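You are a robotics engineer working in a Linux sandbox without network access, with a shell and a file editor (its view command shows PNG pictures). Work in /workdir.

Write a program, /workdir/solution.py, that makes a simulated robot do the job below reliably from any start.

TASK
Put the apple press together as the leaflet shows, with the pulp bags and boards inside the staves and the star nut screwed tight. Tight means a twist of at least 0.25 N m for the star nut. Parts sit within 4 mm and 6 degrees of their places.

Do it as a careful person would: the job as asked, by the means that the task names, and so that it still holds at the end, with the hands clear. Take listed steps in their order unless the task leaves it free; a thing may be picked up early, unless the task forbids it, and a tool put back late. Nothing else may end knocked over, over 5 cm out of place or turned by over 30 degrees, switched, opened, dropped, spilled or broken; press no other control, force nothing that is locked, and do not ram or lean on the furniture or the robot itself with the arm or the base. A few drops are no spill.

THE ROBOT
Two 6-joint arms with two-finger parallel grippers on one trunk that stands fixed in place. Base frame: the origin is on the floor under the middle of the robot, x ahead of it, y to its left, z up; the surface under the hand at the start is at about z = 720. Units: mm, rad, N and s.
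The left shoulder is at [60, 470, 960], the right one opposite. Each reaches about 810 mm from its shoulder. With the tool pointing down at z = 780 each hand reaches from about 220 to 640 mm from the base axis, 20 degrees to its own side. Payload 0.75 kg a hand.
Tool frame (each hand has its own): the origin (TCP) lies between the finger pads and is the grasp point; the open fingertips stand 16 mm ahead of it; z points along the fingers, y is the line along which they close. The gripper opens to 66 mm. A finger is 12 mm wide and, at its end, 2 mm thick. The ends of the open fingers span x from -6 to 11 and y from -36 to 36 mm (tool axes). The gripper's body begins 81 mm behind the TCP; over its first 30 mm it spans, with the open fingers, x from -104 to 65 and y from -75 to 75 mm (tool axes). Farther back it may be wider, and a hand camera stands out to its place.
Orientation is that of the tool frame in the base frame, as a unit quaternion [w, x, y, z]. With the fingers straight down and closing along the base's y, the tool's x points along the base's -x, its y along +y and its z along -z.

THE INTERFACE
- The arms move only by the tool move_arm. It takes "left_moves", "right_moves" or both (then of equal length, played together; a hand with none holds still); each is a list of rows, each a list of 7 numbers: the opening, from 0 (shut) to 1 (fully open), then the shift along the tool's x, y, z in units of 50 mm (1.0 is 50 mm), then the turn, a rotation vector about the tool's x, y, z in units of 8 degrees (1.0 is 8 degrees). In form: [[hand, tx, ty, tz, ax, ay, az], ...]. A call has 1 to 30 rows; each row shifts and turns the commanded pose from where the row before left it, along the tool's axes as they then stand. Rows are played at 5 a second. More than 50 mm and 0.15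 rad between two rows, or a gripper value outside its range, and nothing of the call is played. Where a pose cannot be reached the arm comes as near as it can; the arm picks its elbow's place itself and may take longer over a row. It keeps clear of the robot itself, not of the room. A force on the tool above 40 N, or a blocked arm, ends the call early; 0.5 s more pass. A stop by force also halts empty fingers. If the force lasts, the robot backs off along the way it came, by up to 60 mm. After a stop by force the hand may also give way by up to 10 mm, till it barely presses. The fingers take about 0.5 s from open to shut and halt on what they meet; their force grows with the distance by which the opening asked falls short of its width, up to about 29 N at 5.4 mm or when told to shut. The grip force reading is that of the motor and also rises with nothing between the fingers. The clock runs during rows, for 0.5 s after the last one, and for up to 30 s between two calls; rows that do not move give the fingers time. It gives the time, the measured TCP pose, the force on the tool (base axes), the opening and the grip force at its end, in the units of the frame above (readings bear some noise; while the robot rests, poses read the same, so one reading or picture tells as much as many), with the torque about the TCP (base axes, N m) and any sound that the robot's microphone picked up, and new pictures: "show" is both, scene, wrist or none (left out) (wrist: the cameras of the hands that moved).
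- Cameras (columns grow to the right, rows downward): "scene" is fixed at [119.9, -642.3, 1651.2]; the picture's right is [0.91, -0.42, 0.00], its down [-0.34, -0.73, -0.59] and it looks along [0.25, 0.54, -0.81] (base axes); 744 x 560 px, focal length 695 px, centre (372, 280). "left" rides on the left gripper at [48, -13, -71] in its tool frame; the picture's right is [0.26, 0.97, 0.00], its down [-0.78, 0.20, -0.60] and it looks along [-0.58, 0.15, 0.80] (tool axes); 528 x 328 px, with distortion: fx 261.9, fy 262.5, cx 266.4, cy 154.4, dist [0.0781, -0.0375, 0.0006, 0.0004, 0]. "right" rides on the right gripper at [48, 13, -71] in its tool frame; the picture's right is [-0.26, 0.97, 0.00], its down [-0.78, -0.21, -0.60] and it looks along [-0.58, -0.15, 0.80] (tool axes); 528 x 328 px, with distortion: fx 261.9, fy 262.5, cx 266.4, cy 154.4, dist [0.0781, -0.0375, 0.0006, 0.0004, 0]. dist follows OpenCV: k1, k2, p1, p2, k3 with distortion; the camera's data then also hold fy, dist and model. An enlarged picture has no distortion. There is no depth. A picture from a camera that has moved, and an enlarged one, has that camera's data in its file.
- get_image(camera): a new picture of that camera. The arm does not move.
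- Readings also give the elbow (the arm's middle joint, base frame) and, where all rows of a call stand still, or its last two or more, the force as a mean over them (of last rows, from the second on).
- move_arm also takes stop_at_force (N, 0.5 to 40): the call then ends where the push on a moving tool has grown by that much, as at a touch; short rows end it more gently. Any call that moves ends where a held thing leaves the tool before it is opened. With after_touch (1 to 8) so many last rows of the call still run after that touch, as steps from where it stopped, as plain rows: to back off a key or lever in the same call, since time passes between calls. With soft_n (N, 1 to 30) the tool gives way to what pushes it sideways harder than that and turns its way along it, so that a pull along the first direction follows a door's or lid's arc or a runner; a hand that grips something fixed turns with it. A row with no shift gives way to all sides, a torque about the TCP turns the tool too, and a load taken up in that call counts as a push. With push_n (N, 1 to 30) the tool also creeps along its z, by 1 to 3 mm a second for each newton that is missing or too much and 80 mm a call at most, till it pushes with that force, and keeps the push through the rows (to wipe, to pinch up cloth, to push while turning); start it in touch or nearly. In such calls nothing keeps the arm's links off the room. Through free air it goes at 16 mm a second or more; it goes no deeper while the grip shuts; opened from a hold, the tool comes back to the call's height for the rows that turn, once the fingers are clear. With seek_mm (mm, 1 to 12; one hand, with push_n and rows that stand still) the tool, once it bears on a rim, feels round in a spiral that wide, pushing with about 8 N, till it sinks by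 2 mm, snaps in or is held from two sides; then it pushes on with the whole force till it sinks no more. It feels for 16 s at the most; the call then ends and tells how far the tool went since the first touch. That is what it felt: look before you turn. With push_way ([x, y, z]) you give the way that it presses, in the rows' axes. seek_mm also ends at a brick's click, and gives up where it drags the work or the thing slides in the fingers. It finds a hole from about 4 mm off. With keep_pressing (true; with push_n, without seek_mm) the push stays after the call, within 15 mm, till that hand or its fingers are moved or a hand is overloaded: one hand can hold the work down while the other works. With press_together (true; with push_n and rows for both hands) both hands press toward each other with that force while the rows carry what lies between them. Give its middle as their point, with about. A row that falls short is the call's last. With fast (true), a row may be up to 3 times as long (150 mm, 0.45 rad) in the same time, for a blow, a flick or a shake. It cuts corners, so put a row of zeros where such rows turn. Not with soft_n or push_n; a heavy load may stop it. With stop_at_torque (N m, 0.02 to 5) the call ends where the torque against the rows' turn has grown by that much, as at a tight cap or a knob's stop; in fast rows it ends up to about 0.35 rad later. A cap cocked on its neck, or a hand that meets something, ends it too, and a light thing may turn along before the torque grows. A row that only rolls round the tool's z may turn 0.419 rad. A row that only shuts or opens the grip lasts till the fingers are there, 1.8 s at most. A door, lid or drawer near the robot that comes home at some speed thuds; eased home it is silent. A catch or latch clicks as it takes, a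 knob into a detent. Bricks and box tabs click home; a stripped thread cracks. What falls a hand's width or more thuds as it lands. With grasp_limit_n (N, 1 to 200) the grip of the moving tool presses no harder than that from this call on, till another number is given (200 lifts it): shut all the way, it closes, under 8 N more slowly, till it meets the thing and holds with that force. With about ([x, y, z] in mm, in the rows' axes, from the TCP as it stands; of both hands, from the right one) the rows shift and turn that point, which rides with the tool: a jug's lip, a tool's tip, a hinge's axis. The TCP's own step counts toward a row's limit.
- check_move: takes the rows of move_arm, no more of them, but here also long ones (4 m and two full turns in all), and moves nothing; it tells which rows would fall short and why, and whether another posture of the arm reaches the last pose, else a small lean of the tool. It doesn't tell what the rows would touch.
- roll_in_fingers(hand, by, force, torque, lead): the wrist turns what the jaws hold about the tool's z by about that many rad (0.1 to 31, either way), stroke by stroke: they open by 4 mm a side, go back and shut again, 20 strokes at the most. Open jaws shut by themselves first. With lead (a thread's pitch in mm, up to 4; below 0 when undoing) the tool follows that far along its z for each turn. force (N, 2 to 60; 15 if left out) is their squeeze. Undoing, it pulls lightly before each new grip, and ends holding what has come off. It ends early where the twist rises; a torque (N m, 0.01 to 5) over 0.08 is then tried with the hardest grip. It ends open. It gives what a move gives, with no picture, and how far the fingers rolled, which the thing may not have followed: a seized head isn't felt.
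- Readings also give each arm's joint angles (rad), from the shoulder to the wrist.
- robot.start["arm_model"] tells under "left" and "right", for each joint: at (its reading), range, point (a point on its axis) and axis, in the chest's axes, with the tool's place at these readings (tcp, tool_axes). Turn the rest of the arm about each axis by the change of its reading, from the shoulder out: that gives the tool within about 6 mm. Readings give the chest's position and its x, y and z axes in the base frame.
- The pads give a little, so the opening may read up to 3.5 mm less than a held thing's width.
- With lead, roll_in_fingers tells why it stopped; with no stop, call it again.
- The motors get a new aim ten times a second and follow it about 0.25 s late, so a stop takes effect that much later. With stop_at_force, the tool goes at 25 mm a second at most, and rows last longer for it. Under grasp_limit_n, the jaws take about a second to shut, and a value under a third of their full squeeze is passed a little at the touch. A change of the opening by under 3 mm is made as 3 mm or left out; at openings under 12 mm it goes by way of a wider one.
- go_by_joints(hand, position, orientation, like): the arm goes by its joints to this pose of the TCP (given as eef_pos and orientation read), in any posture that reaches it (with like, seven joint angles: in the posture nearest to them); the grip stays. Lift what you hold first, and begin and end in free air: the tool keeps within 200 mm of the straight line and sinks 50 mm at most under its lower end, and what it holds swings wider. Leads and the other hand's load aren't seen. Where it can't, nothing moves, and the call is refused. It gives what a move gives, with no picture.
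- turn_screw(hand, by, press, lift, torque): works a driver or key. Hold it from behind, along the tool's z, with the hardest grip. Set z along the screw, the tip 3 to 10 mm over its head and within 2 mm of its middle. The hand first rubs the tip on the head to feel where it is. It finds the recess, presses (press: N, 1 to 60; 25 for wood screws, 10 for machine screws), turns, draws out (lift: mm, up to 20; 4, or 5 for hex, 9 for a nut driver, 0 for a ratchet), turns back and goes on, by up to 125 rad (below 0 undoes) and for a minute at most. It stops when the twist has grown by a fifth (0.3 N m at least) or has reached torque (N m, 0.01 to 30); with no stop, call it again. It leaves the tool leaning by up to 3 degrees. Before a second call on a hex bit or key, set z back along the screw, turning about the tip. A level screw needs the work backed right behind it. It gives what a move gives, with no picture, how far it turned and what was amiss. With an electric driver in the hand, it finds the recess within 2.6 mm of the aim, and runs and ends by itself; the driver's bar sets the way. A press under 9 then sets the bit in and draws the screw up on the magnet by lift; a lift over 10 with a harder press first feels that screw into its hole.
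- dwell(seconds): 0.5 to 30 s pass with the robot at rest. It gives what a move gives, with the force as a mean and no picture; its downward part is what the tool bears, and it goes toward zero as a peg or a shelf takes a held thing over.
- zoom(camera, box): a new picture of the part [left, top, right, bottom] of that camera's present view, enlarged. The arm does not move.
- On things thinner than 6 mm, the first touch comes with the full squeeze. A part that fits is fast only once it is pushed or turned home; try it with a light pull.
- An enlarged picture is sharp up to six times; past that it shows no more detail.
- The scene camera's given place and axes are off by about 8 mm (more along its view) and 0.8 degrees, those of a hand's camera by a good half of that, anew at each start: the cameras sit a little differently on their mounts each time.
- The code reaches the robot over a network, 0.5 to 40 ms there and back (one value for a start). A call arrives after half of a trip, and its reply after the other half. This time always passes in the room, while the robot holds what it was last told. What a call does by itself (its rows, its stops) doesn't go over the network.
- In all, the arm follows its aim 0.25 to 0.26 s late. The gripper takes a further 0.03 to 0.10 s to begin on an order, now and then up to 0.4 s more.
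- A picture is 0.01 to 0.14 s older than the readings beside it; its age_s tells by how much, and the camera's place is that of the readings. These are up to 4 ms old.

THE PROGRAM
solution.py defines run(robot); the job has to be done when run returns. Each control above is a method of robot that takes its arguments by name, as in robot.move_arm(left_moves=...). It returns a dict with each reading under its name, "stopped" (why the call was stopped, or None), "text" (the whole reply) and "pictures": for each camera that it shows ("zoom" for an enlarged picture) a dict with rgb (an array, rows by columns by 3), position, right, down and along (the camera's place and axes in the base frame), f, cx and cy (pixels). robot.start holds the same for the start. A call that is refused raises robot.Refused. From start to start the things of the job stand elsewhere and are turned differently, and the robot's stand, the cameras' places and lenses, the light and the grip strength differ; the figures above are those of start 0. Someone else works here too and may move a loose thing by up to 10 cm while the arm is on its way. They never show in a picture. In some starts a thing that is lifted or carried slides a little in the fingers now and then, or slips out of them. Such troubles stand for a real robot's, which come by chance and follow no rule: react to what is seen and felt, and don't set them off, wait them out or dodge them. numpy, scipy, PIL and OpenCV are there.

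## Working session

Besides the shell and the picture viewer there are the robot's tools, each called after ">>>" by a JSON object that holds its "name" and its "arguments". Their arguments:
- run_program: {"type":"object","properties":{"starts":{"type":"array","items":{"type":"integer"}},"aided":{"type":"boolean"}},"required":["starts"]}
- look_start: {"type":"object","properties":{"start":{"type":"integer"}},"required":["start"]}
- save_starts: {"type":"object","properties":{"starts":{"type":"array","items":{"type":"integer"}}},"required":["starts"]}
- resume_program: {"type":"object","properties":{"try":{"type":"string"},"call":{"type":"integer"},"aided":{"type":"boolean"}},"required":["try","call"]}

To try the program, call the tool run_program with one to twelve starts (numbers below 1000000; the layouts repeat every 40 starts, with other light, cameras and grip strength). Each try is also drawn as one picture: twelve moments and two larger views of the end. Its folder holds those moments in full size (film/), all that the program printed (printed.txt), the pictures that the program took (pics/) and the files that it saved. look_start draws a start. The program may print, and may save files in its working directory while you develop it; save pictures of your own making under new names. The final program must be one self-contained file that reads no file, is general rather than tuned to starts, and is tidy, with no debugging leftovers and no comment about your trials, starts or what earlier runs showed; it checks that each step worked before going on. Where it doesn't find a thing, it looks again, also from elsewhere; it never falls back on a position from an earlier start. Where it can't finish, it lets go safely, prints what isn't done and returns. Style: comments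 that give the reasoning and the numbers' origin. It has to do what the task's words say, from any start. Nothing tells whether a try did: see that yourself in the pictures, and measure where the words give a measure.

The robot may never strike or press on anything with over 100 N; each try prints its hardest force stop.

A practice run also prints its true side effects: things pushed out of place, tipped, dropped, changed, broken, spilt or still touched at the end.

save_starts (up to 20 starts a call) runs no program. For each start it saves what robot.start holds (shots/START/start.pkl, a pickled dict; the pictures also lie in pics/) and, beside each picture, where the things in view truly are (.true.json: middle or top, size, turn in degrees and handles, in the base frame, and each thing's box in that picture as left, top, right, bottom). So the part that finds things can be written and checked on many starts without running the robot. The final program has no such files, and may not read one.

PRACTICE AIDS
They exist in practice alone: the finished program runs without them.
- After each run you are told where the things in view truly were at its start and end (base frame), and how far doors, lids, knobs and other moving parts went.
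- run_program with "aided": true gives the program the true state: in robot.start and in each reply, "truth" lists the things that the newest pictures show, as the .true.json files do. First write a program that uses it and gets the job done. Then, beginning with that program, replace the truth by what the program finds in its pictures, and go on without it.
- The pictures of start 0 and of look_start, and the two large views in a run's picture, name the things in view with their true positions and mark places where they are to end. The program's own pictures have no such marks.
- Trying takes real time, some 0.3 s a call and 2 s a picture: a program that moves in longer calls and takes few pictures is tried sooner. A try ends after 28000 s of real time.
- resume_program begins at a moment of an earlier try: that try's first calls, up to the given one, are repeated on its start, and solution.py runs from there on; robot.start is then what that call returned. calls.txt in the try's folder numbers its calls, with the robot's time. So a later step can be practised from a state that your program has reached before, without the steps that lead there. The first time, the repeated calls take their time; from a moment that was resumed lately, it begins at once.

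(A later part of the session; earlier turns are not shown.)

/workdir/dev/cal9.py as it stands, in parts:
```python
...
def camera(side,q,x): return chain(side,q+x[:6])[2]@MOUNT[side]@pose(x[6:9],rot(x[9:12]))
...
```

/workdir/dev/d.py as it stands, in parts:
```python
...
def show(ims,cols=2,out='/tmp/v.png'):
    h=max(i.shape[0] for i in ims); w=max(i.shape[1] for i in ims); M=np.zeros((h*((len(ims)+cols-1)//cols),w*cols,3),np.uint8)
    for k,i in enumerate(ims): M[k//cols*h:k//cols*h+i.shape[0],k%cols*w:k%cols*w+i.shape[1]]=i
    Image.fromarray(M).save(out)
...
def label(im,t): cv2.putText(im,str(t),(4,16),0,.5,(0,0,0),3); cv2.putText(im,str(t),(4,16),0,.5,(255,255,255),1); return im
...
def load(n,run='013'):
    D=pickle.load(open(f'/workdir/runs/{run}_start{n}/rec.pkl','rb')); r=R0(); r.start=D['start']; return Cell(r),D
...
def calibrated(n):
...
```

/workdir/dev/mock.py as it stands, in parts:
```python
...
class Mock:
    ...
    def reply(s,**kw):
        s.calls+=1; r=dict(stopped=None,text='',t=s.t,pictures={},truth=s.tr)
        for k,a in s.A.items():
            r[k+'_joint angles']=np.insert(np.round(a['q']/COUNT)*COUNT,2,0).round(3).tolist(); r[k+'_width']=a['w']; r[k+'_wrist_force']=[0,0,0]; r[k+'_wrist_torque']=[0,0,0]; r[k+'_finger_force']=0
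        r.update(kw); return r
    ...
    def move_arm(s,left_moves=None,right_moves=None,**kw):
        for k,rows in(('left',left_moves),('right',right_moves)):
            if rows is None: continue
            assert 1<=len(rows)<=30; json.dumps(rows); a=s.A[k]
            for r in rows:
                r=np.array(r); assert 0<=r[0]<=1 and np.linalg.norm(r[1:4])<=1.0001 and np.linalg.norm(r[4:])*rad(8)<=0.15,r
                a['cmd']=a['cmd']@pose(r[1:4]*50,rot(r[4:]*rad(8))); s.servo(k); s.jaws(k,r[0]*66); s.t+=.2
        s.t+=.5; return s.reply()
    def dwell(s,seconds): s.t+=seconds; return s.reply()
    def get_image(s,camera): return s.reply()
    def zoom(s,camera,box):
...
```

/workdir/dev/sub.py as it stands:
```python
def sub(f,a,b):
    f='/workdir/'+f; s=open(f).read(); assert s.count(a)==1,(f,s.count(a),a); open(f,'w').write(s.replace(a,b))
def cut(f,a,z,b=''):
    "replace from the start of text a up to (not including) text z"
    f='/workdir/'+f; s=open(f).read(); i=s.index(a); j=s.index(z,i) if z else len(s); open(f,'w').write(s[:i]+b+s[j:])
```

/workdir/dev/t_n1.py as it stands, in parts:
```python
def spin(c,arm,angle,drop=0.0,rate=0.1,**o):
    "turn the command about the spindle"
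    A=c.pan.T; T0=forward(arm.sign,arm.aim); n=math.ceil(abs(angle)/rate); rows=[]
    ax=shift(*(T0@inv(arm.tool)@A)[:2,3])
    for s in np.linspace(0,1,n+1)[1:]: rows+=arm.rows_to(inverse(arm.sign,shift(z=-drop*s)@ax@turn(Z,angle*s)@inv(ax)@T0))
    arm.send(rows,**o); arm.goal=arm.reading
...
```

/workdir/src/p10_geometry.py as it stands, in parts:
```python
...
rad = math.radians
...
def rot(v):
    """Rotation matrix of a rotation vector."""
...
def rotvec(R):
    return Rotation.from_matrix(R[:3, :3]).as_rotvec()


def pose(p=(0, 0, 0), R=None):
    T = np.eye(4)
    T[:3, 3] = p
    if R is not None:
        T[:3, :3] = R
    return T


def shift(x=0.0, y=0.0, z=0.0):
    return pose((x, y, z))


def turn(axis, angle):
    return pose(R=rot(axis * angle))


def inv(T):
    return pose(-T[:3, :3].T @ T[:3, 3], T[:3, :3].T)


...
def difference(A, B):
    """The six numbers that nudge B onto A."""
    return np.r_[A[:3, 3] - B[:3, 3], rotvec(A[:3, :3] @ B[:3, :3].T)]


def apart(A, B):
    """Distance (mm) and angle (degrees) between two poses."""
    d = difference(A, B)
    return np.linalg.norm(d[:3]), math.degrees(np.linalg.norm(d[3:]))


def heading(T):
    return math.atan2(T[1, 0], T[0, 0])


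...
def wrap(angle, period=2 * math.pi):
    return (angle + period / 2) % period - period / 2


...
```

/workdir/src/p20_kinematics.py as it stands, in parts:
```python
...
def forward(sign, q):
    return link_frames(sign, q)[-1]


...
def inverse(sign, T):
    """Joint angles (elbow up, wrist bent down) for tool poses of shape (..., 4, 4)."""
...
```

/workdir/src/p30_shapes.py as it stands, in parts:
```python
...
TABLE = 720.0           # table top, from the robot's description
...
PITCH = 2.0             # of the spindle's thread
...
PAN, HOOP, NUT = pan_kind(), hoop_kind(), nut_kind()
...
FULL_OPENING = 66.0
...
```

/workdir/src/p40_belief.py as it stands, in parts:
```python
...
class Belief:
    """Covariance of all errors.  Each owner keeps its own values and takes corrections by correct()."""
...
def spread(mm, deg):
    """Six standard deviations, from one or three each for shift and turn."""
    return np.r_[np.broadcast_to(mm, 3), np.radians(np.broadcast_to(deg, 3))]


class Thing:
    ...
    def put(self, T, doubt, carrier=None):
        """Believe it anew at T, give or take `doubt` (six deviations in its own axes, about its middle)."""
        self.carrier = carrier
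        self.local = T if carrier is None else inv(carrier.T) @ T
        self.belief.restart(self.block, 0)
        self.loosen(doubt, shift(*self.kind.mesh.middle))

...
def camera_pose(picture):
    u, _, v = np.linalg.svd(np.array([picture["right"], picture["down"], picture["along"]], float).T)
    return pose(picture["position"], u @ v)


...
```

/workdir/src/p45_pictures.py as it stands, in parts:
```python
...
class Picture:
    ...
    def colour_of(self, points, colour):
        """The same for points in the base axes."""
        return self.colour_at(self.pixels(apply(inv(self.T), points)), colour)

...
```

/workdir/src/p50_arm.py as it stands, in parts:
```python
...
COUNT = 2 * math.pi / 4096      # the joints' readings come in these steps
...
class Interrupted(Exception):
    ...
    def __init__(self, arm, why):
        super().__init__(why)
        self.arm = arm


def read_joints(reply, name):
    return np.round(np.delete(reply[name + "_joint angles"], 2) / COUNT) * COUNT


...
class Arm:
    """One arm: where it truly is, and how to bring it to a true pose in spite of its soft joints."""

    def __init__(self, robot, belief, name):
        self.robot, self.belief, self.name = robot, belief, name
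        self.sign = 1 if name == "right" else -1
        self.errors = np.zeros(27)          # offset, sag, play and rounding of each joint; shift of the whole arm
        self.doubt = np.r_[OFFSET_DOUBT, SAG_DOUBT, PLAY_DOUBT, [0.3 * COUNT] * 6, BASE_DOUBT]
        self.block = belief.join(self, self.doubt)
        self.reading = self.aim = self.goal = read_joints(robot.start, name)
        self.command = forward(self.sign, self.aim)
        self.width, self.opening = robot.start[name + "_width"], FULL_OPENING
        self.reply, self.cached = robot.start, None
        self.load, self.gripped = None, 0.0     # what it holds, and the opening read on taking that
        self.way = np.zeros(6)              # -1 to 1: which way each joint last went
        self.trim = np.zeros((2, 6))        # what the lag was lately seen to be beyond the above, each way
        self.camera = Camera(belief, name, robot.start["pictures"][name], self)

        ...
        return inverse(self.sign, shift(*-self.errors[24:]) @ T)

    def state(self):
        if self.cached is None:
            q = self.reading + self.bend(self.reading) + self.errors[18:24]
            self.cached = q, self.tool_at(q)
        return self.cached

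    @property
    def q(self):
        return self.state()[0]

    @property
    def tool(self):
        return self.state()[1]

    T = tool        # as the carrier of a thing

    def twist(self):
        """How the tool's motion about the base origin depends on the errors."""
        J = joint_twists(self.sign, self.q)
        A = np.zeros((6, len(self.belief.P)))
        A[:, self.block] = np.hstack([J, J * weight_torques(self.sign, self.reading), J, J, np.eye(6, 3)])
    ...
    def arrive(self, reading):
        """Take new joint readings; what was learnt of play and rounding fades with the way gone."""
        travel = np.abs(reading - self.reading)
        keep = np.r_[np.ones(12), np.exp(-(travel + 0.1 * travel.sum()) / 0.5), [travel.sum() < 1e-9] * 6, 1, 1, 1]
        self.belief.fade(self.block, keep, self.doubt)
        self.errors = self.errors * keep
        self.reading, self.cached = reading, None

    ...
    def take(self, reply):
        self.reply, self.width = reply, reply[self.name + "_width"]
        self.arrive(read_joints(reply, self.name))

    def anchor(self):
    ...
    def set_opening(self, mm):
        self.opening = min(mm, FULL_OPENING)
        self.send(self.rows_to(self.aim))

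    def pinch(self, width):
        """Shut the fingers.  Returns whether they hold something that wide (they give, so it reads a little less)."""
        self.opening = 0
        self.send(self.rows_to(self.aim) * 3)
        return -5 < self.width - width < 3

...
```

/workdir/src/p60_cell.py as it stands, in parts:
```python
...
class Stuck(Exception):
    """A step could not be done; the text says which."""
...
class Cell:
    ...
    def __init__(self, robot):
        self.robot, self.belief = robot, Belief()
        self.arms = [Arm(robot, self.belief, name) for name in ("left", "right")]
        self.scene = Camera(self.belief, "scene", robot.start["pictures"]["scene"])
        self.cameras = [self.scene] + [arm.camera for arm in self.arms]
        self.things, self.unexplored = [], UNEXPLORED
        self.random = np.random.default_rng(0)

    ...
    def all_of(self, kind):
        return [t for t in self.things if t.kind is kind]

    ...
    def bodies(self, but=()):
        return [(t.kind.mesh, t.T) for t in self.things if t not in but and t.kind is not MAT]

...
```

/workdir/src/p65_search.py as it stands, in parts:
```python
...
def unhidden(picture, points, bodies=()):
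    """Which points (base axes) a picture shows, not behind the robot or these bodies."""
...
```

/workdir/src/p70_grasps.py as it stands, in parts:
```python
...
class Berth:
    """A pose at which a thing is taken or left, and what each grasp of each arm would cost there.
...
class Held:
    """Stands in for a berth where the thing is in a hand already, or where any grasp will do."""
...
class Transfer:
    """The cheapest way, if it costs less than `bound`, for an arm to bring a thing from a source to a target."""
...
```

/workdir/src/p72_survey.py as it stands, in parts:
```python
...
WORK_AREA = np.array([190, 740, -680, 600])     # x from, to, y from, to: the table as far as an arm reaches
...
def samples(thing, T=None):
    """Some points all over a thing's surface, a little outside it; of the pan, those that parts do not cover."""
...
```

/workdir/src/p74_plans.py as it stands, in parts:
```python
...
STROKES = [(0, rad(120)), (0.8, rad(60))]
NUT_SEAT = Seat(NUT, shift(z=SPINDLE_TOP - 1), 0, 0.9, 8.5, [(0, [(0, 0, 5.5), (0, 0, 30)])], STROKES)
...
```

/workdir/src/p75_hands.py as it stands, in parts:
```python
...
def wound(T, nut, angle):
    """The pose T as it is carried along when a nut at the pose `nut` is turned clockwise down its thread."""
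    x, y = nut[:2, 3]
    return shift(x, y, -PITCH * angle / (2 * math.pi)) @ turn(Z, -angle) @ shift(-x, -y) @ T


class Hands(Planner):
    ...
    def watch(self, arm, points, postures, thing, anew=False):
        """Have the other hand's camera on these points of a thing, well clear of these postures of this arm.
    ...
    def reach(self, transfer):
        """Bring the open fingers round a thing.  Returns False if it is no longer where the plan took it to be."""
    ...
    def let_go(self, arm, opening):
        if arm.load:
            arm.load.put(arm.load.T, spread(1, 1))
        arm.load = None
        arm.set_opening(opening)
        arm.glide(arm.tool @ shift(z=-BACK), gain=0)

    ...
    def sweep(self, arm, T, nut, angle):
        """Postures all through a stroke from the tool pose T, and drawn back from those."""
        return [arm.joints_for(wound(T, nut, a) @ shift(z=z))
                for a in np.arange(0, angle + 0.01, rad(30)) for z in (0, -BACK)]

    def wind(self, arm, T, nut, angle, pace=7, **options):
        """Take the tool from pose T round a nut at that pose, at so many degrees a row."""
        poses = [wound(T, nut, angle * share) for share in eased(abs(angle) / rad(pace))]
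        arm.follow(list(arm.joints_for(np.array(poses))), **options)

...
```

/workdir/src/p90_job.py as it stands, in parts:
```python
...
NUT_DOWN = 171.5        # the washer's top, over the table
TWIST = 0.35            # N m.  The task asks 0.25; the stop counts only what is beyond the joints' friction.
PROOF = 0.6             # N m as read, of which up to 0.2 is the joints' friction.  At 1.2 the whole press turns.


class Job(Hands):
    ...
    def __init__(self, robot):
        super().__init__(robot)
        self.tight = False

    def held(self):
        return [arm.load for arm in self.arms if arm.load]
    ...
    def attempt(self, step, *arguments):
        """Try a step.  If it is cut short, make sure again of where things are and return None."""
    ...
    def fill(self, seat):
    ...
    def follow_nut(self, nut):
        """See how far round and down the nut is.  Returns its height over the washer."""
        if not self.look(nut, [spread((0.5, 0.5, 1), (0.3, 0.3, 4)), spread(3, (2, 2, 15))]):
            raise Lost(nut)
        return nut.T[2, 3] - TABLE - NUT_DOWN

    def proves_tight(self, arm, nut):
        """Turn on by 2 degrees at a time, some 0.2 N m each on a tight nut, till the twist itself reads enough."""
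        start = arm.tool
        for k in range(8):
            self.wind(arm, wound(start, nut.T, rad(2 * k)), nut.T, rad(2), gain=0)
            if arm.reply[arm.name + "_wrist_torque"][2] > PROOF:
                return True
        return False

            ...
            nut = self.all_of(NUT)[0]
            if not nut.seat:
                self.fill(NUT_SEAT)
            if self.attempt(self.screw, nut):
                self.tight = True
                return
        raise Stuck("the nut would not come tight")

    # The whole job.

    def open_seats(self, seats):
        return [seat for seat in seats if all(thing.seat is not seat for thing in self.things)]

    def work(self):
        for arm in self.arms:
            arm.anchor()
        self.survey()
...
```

```bash
cd /workdir; cat dev/build.py; sed -n 1,200p dev/mock.py | cut -c1-220
```

```text
import sys,glob
src=''.join(open(f).read() for f in sorted(glob.glob('/workdir/src/p*.py')))
for t in sys.argv[1:]: src+='\n\n'+open(t).read()
open('/workdir/solution.py','w').write(src); compile(src,'solution.py','exec'); print(src.count('\n'),'lines')
# offline stand-in for the robot: kinematics with lag and offsets, flat-shaded pictures, things stick to shut fingers
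import pickle,json,time
COL=dict(red=(165,25,35),oak=(175,120,55),cream=(215,205,160),walnut=(105,65,38),grey=(130,132,138),black=(42,42,48),white=(240,240,240),yellow=(170,160,40),wood=(195,150,95))
class Refused(Exception): pass
class Mock:
    Refused=Refused
    def __init__(s,n,layout=None,seed=0,err=1.0):
        s.start=pickle.load(open(f'/workdir/shots/{n}/start.pkl','rb')); s.rng=np.random.default_rng(seed); s.t=0; s.calls=0; s.A={}; s.hits=[]
        s.tr=json.load(open(f'/workdir/shots/{n}/pics/000_scene.true.json'))['things']; s.start['truth']=s.tr
        for k in('left','right'):
            q=read_joints(s.start,k); sg=1 if k=='right' else -1
            s.A[k]=dict(sg=sg,q=q,cmd=forward(sg,q),w=66.,off=s.rng.normal(size=6)*OFFSET_DOUBT*.7*err,held=None,
                mount=moved(inv(forward(sg,q))@camera_pose(s.start['pictures'][k]),s.rng.normal(size=6)*spread(3,.4)*err))
        s.scene=moved(camera_pose(s.start['pictures']['scene']),s.rng.normal(size=6)*spread(6,.6)*err)
        s.things=[[k,T.copy()] for k,T in (layout or [])]
    def tool(s,k): a=s.A[k]; return forward(a['sg'],a['q']+a['off'])
    def reply(s,**kw):
        s.calls+=1; r=dict(stopped=None,text='',t=s.t,pictures={},truth=s.tr)
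        for k,a in s.A.items():
            r[k+'_joint angles']=np.insert(np.round(a['q']/COUNT)*COUNT,2,0).round(3).tolist(); r[k+'_width']=a['w']; r[k+'_wrist_force']=[0,0,0]; r[k+'_wrist_torque']=[0,0,0]; r[k+'_finger_force']=0
        r.update(kw); return r
    def servo(s,k):
        a=s.A[k]; qc=inverse(a['sg'],a['cmd'])
        if apart(forward(a['sg'],qc),a['cmd'])[0]>1: print('MOCK unreachable',k)
        g=weight_torques(a['sg'],qc); f=(FRICTION+LOAD_FRICTION*abs(g))*1.1; mid=qc+DROOP*g*1.1; a['q']=np.clip(a['q'],mid-f,mid+f)
        if a['held']: a['held'][0][1]=s.tool(k)@a['held'][1]
    def go_by_joints(s,hand,position,orientation,like=None):
        w,x,y,z=orientation; s.A[hand]['cmd']=pose(position,Rotation.from_quat([x,y,z,w]).as_matrix()); s.servo(hand); s.t+=1.5; return s.reply()
    def jaws(s,k,w):
        a=s.A[k]; T=s.tool(k)
        if a['held'] and w>a['w']+0.5: a['held']=None
        if w<a['w'] and not a['held']:
            for th in s.things:
                if th[0].name in('pan','rack','leaflet','mat','cloth'): continue
                ys=np.arange(-a['w']/2,a['w']/2,0.25); P=apply(inv(th[1])@T,np.c_[0*ys+3,ys,0*ys+11]); ins=np.zeros(len(ys),bool)
                for so in th[0].solids: ins|=((P@so.normals.T-(so.normals*so.quads[:,0]).sum(1))<0).all(1)
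                if ins.any() and np.ptp(ys[ins])>w:
                    for b in s.A.values():
                        if b['held'] and b['held'][0] is th: b['held']=None
                    th[1]=T@shift(y=-(ys[ins].min()+ys[ins].max())/2)@inv(T)@th[1]; a['held']=(th,inv(T)@th[1]); a['w']=np.ptp(ys[ins])-1; break
        if not a['held']: a['w']=w
    def move_arm(s,left_moves=None,right_moves=None,**kw):
        for k,rows in(('left',left_moves),('right',right_moves)):
            if rows is None: continue
            assert 1<=len(rows)<=30; json.dumps(rows); a=s.A[k]
            for r in rows:
                r=np.array(r); assert 0<=r[0]<=1 and np.linalg.norm(r[1:4])<=1.0001 and np.linalg.norm(r[4:])*rad(8)<=0.15,r
                a['cmd']=a['cmd']@pose(r[1:4]*50,rot(r[4:]*rad(8))); s.servo(k); s.jaws(k,r[0]*66); s.t+=.2
        s.t+=.5; return s.reply()
    def dwell(s,seconds): s.t+=seconds; return s.reply()
    def get_image(s,camera): return s.reply()
    def zoom(s,camera,box):
        json.dumps(box); p=s.start['pictures'][camera]; H,W=p['rgb'].shape[:2]; z=W/(box[2]-box[0]); f=p['f']*z; c=np.array([(p['cx']-box[0])*z,(p['cy']-box[1])*z])
        V=inv(s.scene if camera=='scene' else s.tool(camera)@s.A[camera]['mount']); S=2
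        B=[(k.mesh,T,COL[k.colour]) for k,T in s.things]+[(so,T,(25,25,28)) for a in s.A.values() for so,T in arm_solids(link_frames(a['sg'],a['q']+a['off']),a['w']) if so is not CAMERA_HOUSING]
        zb=np.zeros((H*S,W*S),np.float32); im=np.zeros((H*S,W*S,3),np.uint8)+np.uint8([140,170,195]); L=unit([.3,.5,.8])
        for m,T,col in B:
            C=V@T; Q=apply(C,m.quads); N=m.normals@C[:3,:3].T; d=(N*Q[:,0]).sum(1); sh=.62+.38*(m.normals@T[:3,:3].T@L); U=(Q[...,:2]/np.maximum(Q[...,2:],1)*f+c)*S-.5
            lo=np.maximum(U.min(1),0).astype(int); hi=np.minimum(U.max(1)+1,[W*S,H*S]).astype(int)
            for i in np.flatnonzero((d<0)&(Q[...,2].min(1)>3)&(hi>lo).all(1)):
                (x0,y0),(x1,y1)=lo[i],hi[i]; k=np.zeros((y1-y0,x1-x0),np.uint8); cv2.fillConvexPoly(k,np.round((U[i]-lo[i])*16).astype(np.int32),1,8,4)
                iz=(N[i,0]*(((np.arange(x0,x1)+.5)/S-c[0])/f)[None]+N[i,1]*(((np.arange(y0,y1)+.5)/S-c[1])/f)[:,None]+N[i,2])/d[i]
                k=(k>0)&(iz>zb[y0:y1,x0:x1]); zb[y0:y1,x0:x1][k]=iz[k]; im[y0:y1,x0:x1][k]=np.array(col)*sh[i]
        im=(cv2.resize(im,(W,H),interpolation=cv2.INTER_AREA)+s.rng.normal(size=(H,W,3))*1.5).clip(0,255).astype(np.uint8)
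        return s.reply(pictures=dict(zoom=dict(rgb=im,f=f,cx=c[0],cy=c[1])))
```

```bash
cd /workdir; grep -E "plan|arrive|take|enter|deliver|FILLED|LOST|FOUND|STOP" runs/039_start12/log.txt | sed -E 's/ +/ /g; s/\[ /[/g' | cut -c1-150 | tail -75
```

```text
 225 0 LOST board [575.44 -349.46 736.72] 
 229 0 FOUND board [575.31 -349.51 736.82] lean 0.48
 229 0 plan board0 right [575.31 -349.51 736.82] -> board0 [489.97 -159.93 835.25] cost 1.58 tilt 24 w 42.35 way [25. 0.61 26.99]
 233 0 LOST board [575.31 -349.51 736.82] 
 237 0 FOUND board [574.99 -349.36 736.94] lean 0.40
 237 0 plan board0 right [574.99 -349.36 736.94] -> board0 [489.97 -159.93 835.26] cost 1.55 tilt 24 w 42.35 way [25. 0.61 26.99]
 246 343 take True width 41.90 of 42.35
 253 0 arrive False off [-1.84 21.84 17.81] [-0.6 0.68 2.63] grasp off 6.2 mm 2.8 deg
 253 0 deliver False off [-1.84 21.84 17.81] [-0.6 0.68 2.63]
 253 0 plan board0 right held -> board0 [490.02 -159.82 835.15] cost 0.63 tilt 23 w 42.90 way [25. 0.61 26.99]
 263 0 arrive True off [-0.57 -0.49 4.49] [-0.08 0.31 0.09] grasp off 1.1 mm 0.6 deg
 268 361 deliver True off [-0.36 -0.43 -0.2 ] [-0.08 0.06 0.24]
 271 0 FILLED board0 misfit 1.3 mm 0.7 deg
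 271 0 plan stave4 right [370.95 25.82 788.32] -> stave4 [541.87 -128.27 750.18] cost 1.06 tilt 16 w 22.00 way [18.79 11.46 54.99]
 282 378 take True width 21.10 of 22.00
 294 397 arrive False off [23.22 -0.79 61.9 ] [-0.2 0.38 -0.03] grasp off 5.1 mm 2.2 deg
 294 397 deliver False off [23.22 -0.79 61.9 ] [-0.2 0.38 -0.03]
 294 397 plan stave4 right held -> stave4 [541.67 -128.3 750.15] cost 0.23 tilt 17 w 22.10 way [18.78 11.48 54.99]
 303 0 arrive True off [0.2 -0.21 24.63] [-0.1 0.19 -0.51] grasp off 3.1 mm 0.4 deg
 304 404 enter True off [-0.99 0.42 7.51] [-0.12 0.09 -0.59] F [-0.8 -0.9 2.8]
 309 407 deliver True off [-0.31 0.62 -0.14] [-0.14 0.19 -0.52]
 311 0 FILLED stave4 misfit 0.9 mm 0.1 deg
 311 0 plan stave5 right [369.18 69.79 788.29] -> stave5 [518.83 -106.62 750.16] cost 0.63 tilt 16 w 10.00 way [-15. 18.43 55. ]
 320 423 take True width 9.00 of 10.00
 335 445 arrive True off [0.09 -0.58 22.9 ] [-0. -0.08 -0.15] grasp off 0.8 mm 0.5 deg
 336 447 enter True off [0.56 -0.44 7.25] [0.03 -0.12 -0.34] F [0.7 0.9 2. ]
 341 450 deliver True off [-0.45 -1.12 0.26] [-0.12 0.21 -0.22]
 345 0 FILLED stave5 misfit 0.8 mm 0.2 deg
 345 0 plan stave3 right [432.9 28.32 788.4 ] -> stave3 [550.6 -158.57 750.18] cost 0.53 tilt 24 w 10.00 way [22.01 0.56 54.99]
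 356 467 take True width 9.00 of 10.00
 367 479 arrive False off [21.62 0.94 47.48] [-0.1 0.42 -0.7 ] grasp off 5.3 mm 2.2 deg
 367 479 deliver False off [21.62 0.94 47.48] [-0.1 0.42 -0.7 ]
 367 479 plan stave3 right held -> stave3 [550.62 -158.37 750.16] cost 0.10 tilt 23 w 10.00 way [22.01 0.57 54.99]
 370 0 arrive False off [21.04 2.09 47.61] [-0.01 0.49 -0.7 ] grasp off 0.3 mm 0.0 deg
 370 0 deliver False off [21.04 2.09 47.61] [-0.01 0.49 -0.7 ]
 370 0 plan stave3 right held -> stave3 [550.56 -157.16 750.14] cost 0.10 tilt 23 w 10.00 way [22.01 0.6 54.99]
 381 486 arrive True off [-0.22 0.51 22.74] [0.05 0.07 -0.22] grasp off 0.4 mm 0.3 deg
 384 493 enter False off [4.35 3.44 13.33] [0.85 -0.49 -0.44] F [4.7 2. 11.7]
 385 496 deliver False off [22.43 2.2 50.65] [0.62 0.32 -0.55]
 385 496 plan stave3 right held -> stave3 [550.51 -157.21 750.13] cost 0.10 tilt 24 w 10.00 way [22.01 0.59 54.99]
 398 506 arrive True off [0.62 0.14 22.04] [0.07 -0.25 0.25] grasp off 0.8 mm 0.7 deg
 400 510 enter True off [3.4 1.51 12.86] [0.74 -0.44 -0.11] F [-0.1 -0.1 8.1]
 406 517 deliver False off [21.08 3.14 54.17] [-2.91 1.78 2.18]
 406 517 plan stave3 right held -> stave3 [550.46 -157.16 750.11] cost 1.01 tilt 29 w 10.20 way [22.01 0.6 54.99]
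 413 0 arrive False off [26.92 -8.15 52.46] [-3.51 -2.38 -1.9 ] grasp off 2.3 mm 4.5 deg
 413 0 deliver False off [26.92 -8.15 52.46] [-3.51 -2.38 -1.9 ]
 413 0 plan stave3 right held -> stave3 [550.49 -157.06 750.11] cost 0.66 tilt 32 w 10.20 way [22.01 0.62 54.99]
 424 528 arrive True off [-0.38 -0.16 23.32] [-0.03 0.09 0.11] grasp off 0.3 mm 0.5 deg
 425 530 enter True off [0.96 0.42 11.38] [0.22 0.18 -0.42] F [0.5 -0.1 6.9]
 431 536 deliver False off [24.6 5.96 53.96] [2.06 2.55 -0.87]
 431 536 plan stave3 right held -> stave3 [550.53 -156.78 750.11] cost 2.27 tilt 33 w 10.20 way [22.01 0.63 54.99]
 437 0 arrive False off [27.78 -7.22 56.41] [-3.44 -3.63 -0.78] grasp off 1.0 mm 5.0 deg
 437 0 deliver False off [27.78 -7.22 56.41] [-3.44 -3.63 -0.78]
 437 0 plan stave3 right held -> station [349.59 -88.12 720. ] cost 0.19 tilt 36 w 10.20 way [0. 0. 36.]
 445 0 arrive False off [0.94 10.71 37.69] [4.27 -0.37 -0.66] grasp off 1.1 mm 4.2 deg
 445 0 deliver False off [0.94 10.71 37.69] [4.27 -0.37 -0.66]
 445 0 plan stave3 right held -> station [349.66 -87.78 720. ] cost 0.15 tilt 31 w 10.00 way [0. 0. 36.]
 448 0 arrive False off [6.9 8.58 37.78] [4.04 -1.5 -30.7 ] grasp off 0.5 mm 0.1 deg
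 448 0 deliver False off [6.9 8.58 37.78] [4.04 -1.5 -30.7 ]
 448 0 plan stave3 right held -> station [349.77 -88.6 720. ] cost 0.15 tilt 31 w 10.00 way [0. 0. 36.]
 458 0 arrive True off [0.98 -1.82 6.4 ] [-0.17 -0.07 -0.7 ] grasp off 1.2 mm 0.8 deg
 463 572 deliver True off [1.33 -1.19 -0.36] [-0.17 -0.02 -1.02]
 465 0 plan stave3 right [352.99 -88.01 778.2 ] -> stave3 [550.55 -157.33 750.15] cost 0.51 tilt 16 w 10.00 way [22.01 0.65 54.99]
 474 586 take True width 9.20 of 10.00
 481 0 arrive False off [-14.09 0.54 44.68] [0.09 -1.78 -1.45] grasp off 4.6 mm 1.5 deg
 481 0 deliver False off [-14.09 0.54 44.68] [0.09 -1.78 -1.45]
 481 0 plan stave3 right held -> stave3 [550.47 -157.53 750.14] cost 0.19 tilt 16 w 10.00 way [22. 0.66 54.99]
 483 0 arrive False off [-14.19 0.36 44.7 ] [0.09 -1.79 -1.46] grasp off 0.0 mm 0.0 deg
 483 0 deliver False off [-14.19 0.36 44.7 ] [0.09 -1.79 -1.46]
 487 0 arrive False off [214.23 67.22 74.85] [-2.83 -0.21 -179.77] grasp off 0.0 mm 0.0 deg
 487 0 deliver False off [214.23 67.22 74.85] [-2.83 -0.21 -179.77]
 496 0 arrive False off [1.23 -2.38 42.38] [-2.36 0.41 -1.51] grasp off 4.9 mm 3.2 deg
 496 0 deliver False off [1.23 -2.38 42.38] [-2.36 0.41 -1.51]
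 507 0 arrive True off [1.78 -1.76 6.15] [-0.25 -0.25 -0.28] grasp off 0.5 mm 0.1 deg
 513 632 deliver True off [2.11 -1.46 -0.62] [-0.19 -0.23 -0.35]
```

```bash
cd /workdir; cp solution.py /tmp/sol_039.py; cat > solution.py <<'E'
import numpy as np,time
def run(robot):
    np.set_printoptions(precision=4,suppress=True,linewidth=200)
    z=robot.zoom(camera='left',box=[0,0,528,328]); print(list(z.keys()), z['text'][:300]); print([k for k in z['pictures']['zoom']])
    r=robot.move_arm(left_moves=[[1,0,0.6,0,0,0,0]]*3); print(r['t'],r['left_joint angles'],r['right_joint angles'])
    for k in range(3):
        z=robot.zoom(camera='left',box=[0,0,528,328]); print(z['pictures']['zoom']['position'],z.get('t'))
        time.sleep(2)
    for k in range(6):
        r=robot.move_arm(right_moves=[[1,0,0.3*(-1)**k,0,0,0,0]]*3); print(r['t'],r['left_joint angles'],r['left_eef_pos'])
    r=robot.dwell(seconds=10); print(r['t'],r['left_joint angles'],r['left_eef_pos'])
    g=robot.get_image(camera='left'); print(list(g.keys()))
E
```

```text
(no output)
```

>>> {"name": "run_program", "arguments": {"starts": [0]}}

```text
start 0: the program ran to its end; ended at 24 s after 13 calls; force stops 0; side effects: none; picture: runs/040_start0/film.png
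truly, at the start (base frame, mm): apple press pan middle [442.0, -40.0, 810.0], turned -90.0 degrees; oak stave middle [329.0, 339.0, 789.0], turned -88.0 degrees; oak stave middle [330.0, 295.0, 789.0], turned -88.0 degrees; oak stave middle [332.0, 251.0, 789.0], turned -88.0 degrees; oak stave middle [334.0, 207.0, 789.0], turned -88.0 degrees; oak stave middle [335.0, 163.0, 789.0], turned -88.0 degrees; oak stave middle [337.0, 119.0, 789.0], turned -88.0 degrees; oak stave middle [391.0, 341.0, 789.0], turned -88.0 degrees; oak stave middle [392.0, 297.0, 789.0], turned -88.0 degrees; oak stave middle [394.0, 253.0, 789.0], turned -88.0 degrees; oak stave middle [396.0, 209.0, 789.0], turned -88.0 degrees; oak stave middle [397.0, 165.0, 789.0], turned -88.0 degrees; oak stave middle [399.0, 121.0, 789.0], turned -88.0 degrees; basket hoop middle [513.0, 311.0, 751.0], turned 115.0 degrees; pulp bag middle [328.0, -243.0, 771.0], turned -90.0 degrees; half-round pressing board middle [521.0, -243.0, 737.0], turned -90.0 degrees
truly, at the end (base frame, mm): apple press pan middle [442.0, -40.0, 810.0], turned -90.0 degrees; oak stave middle [329.0, 339.0, 789.0], turned -88.0 degrees; oak stave middle [330.0, 295.0, 789.0], turned -88.0 degrees; oak stave middle [332.0, 251.0, 789.0], turned -88.0 degrees; oak stave middle [334.0, 207.0, 789.0], turned -88.0 degrees; oak stave middle [335.0, 163.0, 789.0], turned -88.0 degrees; oak stave middle [337.0, 119.0, 789.0], turned -88.0 degrees; oak stave middle [391.0, 341.0, 789.0], turned -88.0 degrees; oak stave middle [392.0, 297.0, 789.0], turned -88.0 degrees; oak stave middle [394.0, 253.0, 789.0], turned -88.0 degrees; oak stave middle [396.0, 209.0, 789.0], turned -88.0 degrees; oak stave middle [397.0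, 165.0, 789.0], turned -88.0 degrees; oak stave middle [399.0, 121.0, 789.0], turned -88.0 degrees; basket hoop middle [513.0, 311.0, 751.0], turned 115.0 degrees; pulp bag middle [328.0, -243.0, 771.0], turned -90.0 degrees; half-round pressing board middle [521.0, -243.0, 737.0], turned -90.0 degrees
['stopped', 'text', '1.03 times; it has an f, cx and cy of its own', 'pictures'] 1.03 times; it has an f, cx and cy of its own
['position', 'right', 'down', 'along', 'f', 'cx', 'cy', 'age_s', 'rgb']
1.2 [0.951, 0.072, 0.0, 1.47, -0.002, 1.627, 0.948] [0.709, 0.122, 0.0, 1.513, 0.002, 1.518, 0.703]
[ 230.   151.1 1135.7] None
[ 229.7  151.5 1135.3] None
[ 229.6  151.7 1135.3] None
8.3 [0.951, 0.068, 0.0, 1.477, -0.002, 1.625, 0.948] [277.8, 165.7, 1063.6]
9.5 [0.951, 0.066, 0.0, 1.477, -0.002, 1.623, 0.948] [277.8, 165.8, 1063.7]
10.6 [0.951, 0.066, 0.0, 1.478, -0.002, 1.623, 0.948] [277.8, 165.9, 1063.7]
11.7 [0.951, 0.066, 0.0, 1.478, -0.002, 1.623, 0.948] [277.8, 165.9, 1063.8]
12.8 [0.951, 0.066, 0.0, 1.478, -0.002, 1.623, 0.948] [277.7, 166.0, 1063.8]
13.9 [0.951, 0.066, 0.0, 1.478, -0.002, 1.623, 0.948] [277.7, 166.0, 1063.9]
24.5 [0.951, 0.063, 0.0, 1.48, -0.003, 1.623, 0.948] [277.5, 166.4, 1064.5]
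['stopped', 'text', 'taken', 'pictures']
```

```bash
cd /workdir; cp /tmp/sol_039.py solution.py; cat > /tmp/a.py <<'E'
exec(open('/workdir/dev/d.py').read())
np.set_printoptions(precision=4,suppress=True,linewidth=200)
A=pickle.load(open('/workdir/runs/009_start0/cal.pkl','rb')); S=A['start']
print({k:v for k,v in S['pictures']['left'].items() if k!='rgb'})
for side,sg in(('left',-1),('right',1)):
    E=[];M=[]
    for d in A['D']:
        if d['side']!=side: continue
        r=d['read']; q=read_joints(r,side); F=forward(sg,q); w,x,y,z=r[side+'_orientation']; R=pose(r[side+'_eef_pos'],Rotation.from_quat([x,y,z,w]).as_matrix())
        E.append(difference(R,F)); m=inv(F)@camera_pose(d['pic']); M.append(np.r_[m[:3,3],rotvec(m)])
    E=np.array(E);M=np.array(M); print(side,len(E),E.mean(0),E.std(0)); print('mount',M.mean(0),M.std(0))
    m=pose(M.mean(0)[:3],rot(M.mean(0)[3:]))
    Q=np.array([(inverse(sg,camera_pose(d['pic'])@inv(m))-read_joints(d['read'],side))/COUNT for d in A['D'] if d['side']==side]); print('counts',Q.mean(0),Q.std(0),np.abs(Q).max(0))
    P=np.array([(camera_pose(d['pic'])@inv(m))[:3,3]-d['read'][side+'_eef_pos'] for d in A['D'] if d['side']==side]); print('tcp',P.mean(0),P.std(0))
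print({k:v for k,v in A['D'][3]['pic'].items() if k!='rgb'})
for n in (0,1,2,4,6,7):
    S=pickle.load(open(f'/workdir/shots/{n}/start.pkl','rb'))
    for side,sg in(('left',-1),('right',1)):
        F=forward(sg,read_joints(S,side)); m=inv(F)@camera_pose(S['pictures'][side]); print(n,side,F[:3,3]-S[side+'_eef_pos'],m[:3,3],rotvec(m),S['chest position'])
E
python /tmp/a.py
```

```text
{'position': array([ 229.3,   64.1, 1136.6]), 'right': array([-0.2522,  0.9675,  0.0161]), 'down': array([0.7798, 0.1935, 0.5954]), 'along': array([ 0.5729,  0.1627, -0.8033]), 'f': 261.9, 'cx': 266.4, 'cy': 154.4, 'fy': 262.5, 'dist': array([ 0.0781, -0.0375,  0.0006,  0.0004,  0.    ]), 'model': 'radial', 'age_s': 0.089}
left 48 [ 0.0577 -0.0929 -0.0167 -0.0006 -0.0003  0.    ] [0.2978 0.2715 0.3369 0.0011 0.0017 0.0013]
mount [ 48.2566 -13.1941 -71.1584  -0.5452  -0.4189   1.2639] [0.8183 0.8962 0.4516 0.0016 0.0016 0.0012]
counts [ 0.5913 -2.8707  4.3855 -0.9836 -2.1425  0.9262] [0.7526 1.5873 3.4535 0.7366 1.9377 1.34  ] [ 2.1166  8.5326 16.574   3.5211  9.2799  4.453 ]
tcp [-0.986   0.5037  0.0898] [0.2548 0.3722 0.2206]
right 55 [-0.0215  0.0238 -0.0467  0.0001 -0.0006 -0.0009] [0.3086 0.3118 0.3489 0.0014 0.0013 0.0013]
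mount [ 47.7977  12.5422 -70.4998  -0.4494  -0.5839   1.7593] [0.6412 0.5197 0.3366 0.0018 0.0014 0.0013]
counts [-0.6385  0.5412 -0.8153 -0.3598 -0.5206 -0.4962] [0.6634 0.8486 1.3136 0.7424 0.7484 0.7121] [2.2866 2.5088 3.9341 2.3725 2.1462 2.4304]
tcp [ 0.7457 -0.1932  0.0331] [0.2443 0.3527 0.1724]
{'position': array([ 485.2,  130.7, 1032.4]), 'right': array([ 0.9841, -0.1778,  0.0026]), 'down': array([-0.1356, -0.7411,  0.6575]), 'along': array([-0.115 , -0.6474, -0.7535]), 'f': 484.2, 'cx': 270.0, 'cy': 229.7, 'age_s': 0.094}
0 left [ 0.2717 -0.1282  0.226 ] [ 49.7455 -12.3482 -70.9734] [-0.5466 -0.4188  1.2635] [0.0, -0.0, 959.9]
0 right [-0.3179  0.1538 -0.1452] [ 47.4385  12.2505 -70.5422] [-0.45   -0.5836  1.7608] [0.0, -0.0, 959.9]
1 left [ 0.2655 -0.0934 -0.1834] [ 47.598  -14.0494 -71.1862] [-0.5442 -0.4176  1.2621] [-0.2, -0.0, 960.1]
1 right [-0.0928  0.4739 -0.6203] [ 48.5091  13.1793 -71.1357] [-0.4509 -0.5824  1.7604] [-0.2, -0.0, 960.1]
2 left [ 0.1669 -0.5448 -0.042 ] [ 48.2382 -13.821  -71.3641] [-0.5443 -0.4175  1.2616] [-0.0, 0.0, 960.2]
2 right [-0.2235  0.222  -0.4457] [ 48.0562  13.4455 -70.866 ] [-0.4493 -0.5853  1.7592] [-0.0, 0.0, 960.2]
4 left [-0.8621 -0.5093  0.13  ] [ 48.4637 -11.1619 -71.3496] [-0.5437 -0.4174  1.2597] [-0.1, -0.1, 960.0]
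4 right [0.1888 0.4841 0.437 ] [ 46.4219  11.4411 -68.6684] [-0.4465 -0.5827  1.7571] [-0.1, -0.1, 960.0]
6 left [ 0.0675  0.1171 -0.3031] [ 48.5648 -14.056  -71.647 ] [-0.545  -0.4184  1.2626] [0.0, 0.1, 960.2]
6 right [-0.5698 -0.1292 -0.5597] [ 47.4805  13.336  -71.1824] [-0.4514 -0.5831  1.7619] [0.0, 0.1, 960.2]
7 left [ 0.079  -0.1683 -0.187 ] [ 47.058  -11.7145 -71.1337] [-0.5438 -0.4204  1.2637] [0.0, 0.1, 960.0]
7 right [-0.0124 -0.344  -0.2521] [ 48.8224  12.6521 -70.8402] [-0.4491 -0.5832  1.7598] [0.0, 0.1, 960.0]
```

```bash
cd /workdir; cat > /tmp/e.py <<'E'
exec(open('/workdir/dev/sub.py').read())
f='src/p50_arm.py'
sub(f,'''    def __init__(self, robot, belief, name):
        self.robot, self.belief, self.name = robot, belief, name
''','''    def __init__(self, robot, belief, name, both):
        self.robot, self.belief, self.name, self.both = robot, belief, name, both
''')
sub(f,'''        self.reply, self.width = reply, reply[self.name + "_width"]
        self.arrive(read_joints(reply, self.name))
''','''        """Both arms are read from each reply, as one that is left at rest creeps by some millimetres."""
        self.reply = reply
        for arm in self.both:
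            arm.width = reply[arm.name + "_width"]
            arm.arrive(read_joints(reply, arm.name))
''')
sub(f,'''    @property
    def dropped(self):''','''    @property
    def torque(self):
        """N m about the vertical against a clockwise turn of the tool, with the joints' friction."""
        return self.reply[self.name + "_wrist_torque"][2]

    @property
    def dropped(self):''')
f='src/p60_cell.py'
sub(f,'''        self.robot, self.belief = robot, Belief()
        self.arms = [Arm(robot, self.belief, name) for name in ("left", "right")]
''','''        self.robot, self.belief, self.arms = robot, Belief(), []
        self.arms += [Arm(robot, self.belief, name, self.arms) for name in ("left", "right")]
''')
f='src/p90_job.py'
sub(f,'''TWIST = 0.35            # N m.  The task asks 0.25; the stop counts only what is beyond the joints' friction.
PROOF = 0.6             # N m as read, of which up to 0.2 is the joints' friction.  At 1.2 the whole press turns.
''','''TWIST = 0.45            # N m beyond the joints' friction.  The task asks 0.25; at about 1.1 the whole press turns.
FREE_RUN = rad(1200)    # the nut has 4 1/4 turns to go, so after its first stroke it surely runs free this far
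CREEP = rad(4)          # a tight nut's twist grows by 0.1 N m a degree, so such a step cannot turn the press
''')
sub(f,'''        self.tight = False

''','''        self.tight, self.turned = False, 0.0
        self.friction = [0.15]      # the torques read on the nut while it ran free

''')
cut(f,'    def proves_tight(','    # The whole job.','''    def spin(self, arm, nut, tool, stroke):
        """A quick stroke on a nut that should run free.  If it does not, all further strokes are slow."""
        try:
            self.wind(arm, tool, nut.T, stroke, gain=0, stop_at_torque=TWIST)
            free = arm.torque < TWIST
        except Interrupted:
            free = False
        self.turned += stroke if free else FREE_RUN

    def creep(self, arm, nut, tool, stroke):
        """A stroke of small steps.  It ends, with the nut tight, where the twist has grown and the hand is held back."""
        for step in range(round(stroke / CREEP)):
            start = wound(tool, nut.T, step * CREEP)
            self.wind(arm, start, nut.T, CREEP, gain=0)
            twist, behind = arm.torque - max(np.median(self.friction), 0.15), heading(arm.tool @ inv(start)) + CREEP
            if twist > TWIST and (behind > rad(1.5) or twist > 1.8 * TWIST):
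                self.tight = True
                return
            self.friction.append(arm.torque)

    def screw(self, nut):
        """Stroke by stroke, with the hand leaning as far as its reach demands."""
        berths = [Berth(self, nut, nut.T, [], 8.5, toll, stroke=stroke) for toll, stroke in STROKES]
        grip = Transfer(self.arms, [(berth, Held(nut, berth.grasps)) for berth in berths])
        if not grip:
            raise Stuck("no hand can turn the nut")
        arm, stroke = grip.arm, grip.source.stroke
        self.watch(arm, samples(nut), self.sweep(arm, nut.T @ grip.grasp, nut.T, stroke), nut)
        if not self.reach(grip):
            return
        start = nut.T
        for _ in range(round(3 * 2 * math.pi / stroke)):
            height, tool = self.follow_nut(nut), nut.T @ grip.grasp
            # A nut that has slipped round is taken anew.
            if apart(arm.tool, tool)[1] > 8 or apart(nut.T, start)[1] > 15 or not arm.pinch(grip.width):
                break
            quick = self.turned + stroke <= FREE_RUN and height > 1.5
            (self.spin if quick else self.creep)(arm, nut, shift(z=-1) @ tool, stroke)
            turned = wrap(heading(tool @ inv(arm.tool)) - stroke / 2) + stroke / 2
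            nut.put(wound(nut.T, nut.T, turned) @ turn(Z, stroke), spread((0.5, 0.5, 1), (0.5, 0.5, 2)), self.pan)
            arm.set_opening(FULL_OPENING)
            if turned < stroke - rad(6) or self.tight:
                break
            end = shift(z=-PITCH * stroke / (2 * math.pi)) @ wound(tool, nut.T, stroke)
            self.wind(arm, end, nut.T, -stroke, gain=0.3)
        self.let_go(arm, FULL_OPENING)

    def tighten(self):
        nut, = self.all_of(NUT)
        for _ in range(10):
            if np.linalg.norm((nut.T - self.pan.T)[:2, 3]) > 8:
                nut.seat, self.turned = None, 0.0
                self.fill(NUT_SEAT)
            nut.seat = NUT_SEAT
            self.attempt(self.screw, nut)
            if self.tight:
                return
        raise Stuck("the nut would not come tight")

''')
E
python /tmp/e.py; grep -n "STEPS" src/*.py
```

```text
src/p74_plans.py:40:STEPS = [BAG_SEATS, BOARD_SEATS, STAVE_SEATS[:6], STAVE_SEATS[6:], [HOOP_SEAT], [BLOCK_SEAT], [WASHER_SEAT], [NUT_SEAT]]
src/p90_job.py:177:        for step in STEPS:
src/p90_job.py:183:        names = [seat.kind.name for step in STEPS for seat in self.open_seats(step)]
```

```bash
cd /workdir; cat > /tmp/a.py <<'E'
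exec(open('/workdir/dev/d.py').read())
G=np.stack(np.meshgrid(np.arange(*WORK_AREA[:2],10.),np.arange(*WORK_AREA[2:],10.),TABLE,indexing='ij'),-1)[:,:,0]
ims=[]
for n in (0,1,4,7,13,15):
    c,D,pics=calibrated(n); bare=np.zeros(G.shape[:2]); cnt=bare.copy()
    for p in pics:
        if p.camera.name=='scene': continue
        P=G.reshape(-1,3); seen=unhidden(p,P,c.bodies()); bare+=(seen*(p.colour_of(P,'blue')-.5)).reshape(bare.shape); cnt+=seen.reshape(bare.shape); p.maps={}
    im=np.zeros(bare.shape+(3,),np.uint8); im[bare>0]=(80,160,255); im[bare<0]=(200,120,60)
    ims.append(label(cv2.resize(im[::-1,::-1],None,fx=4,fy=4,interpolation=cv2.INTER_NEAREST),n))
show(ims,2)
E
time python /tmp/a.py
```

```text
real	0m16.866s
user	0m31.671s
sys	0m0.459s
```

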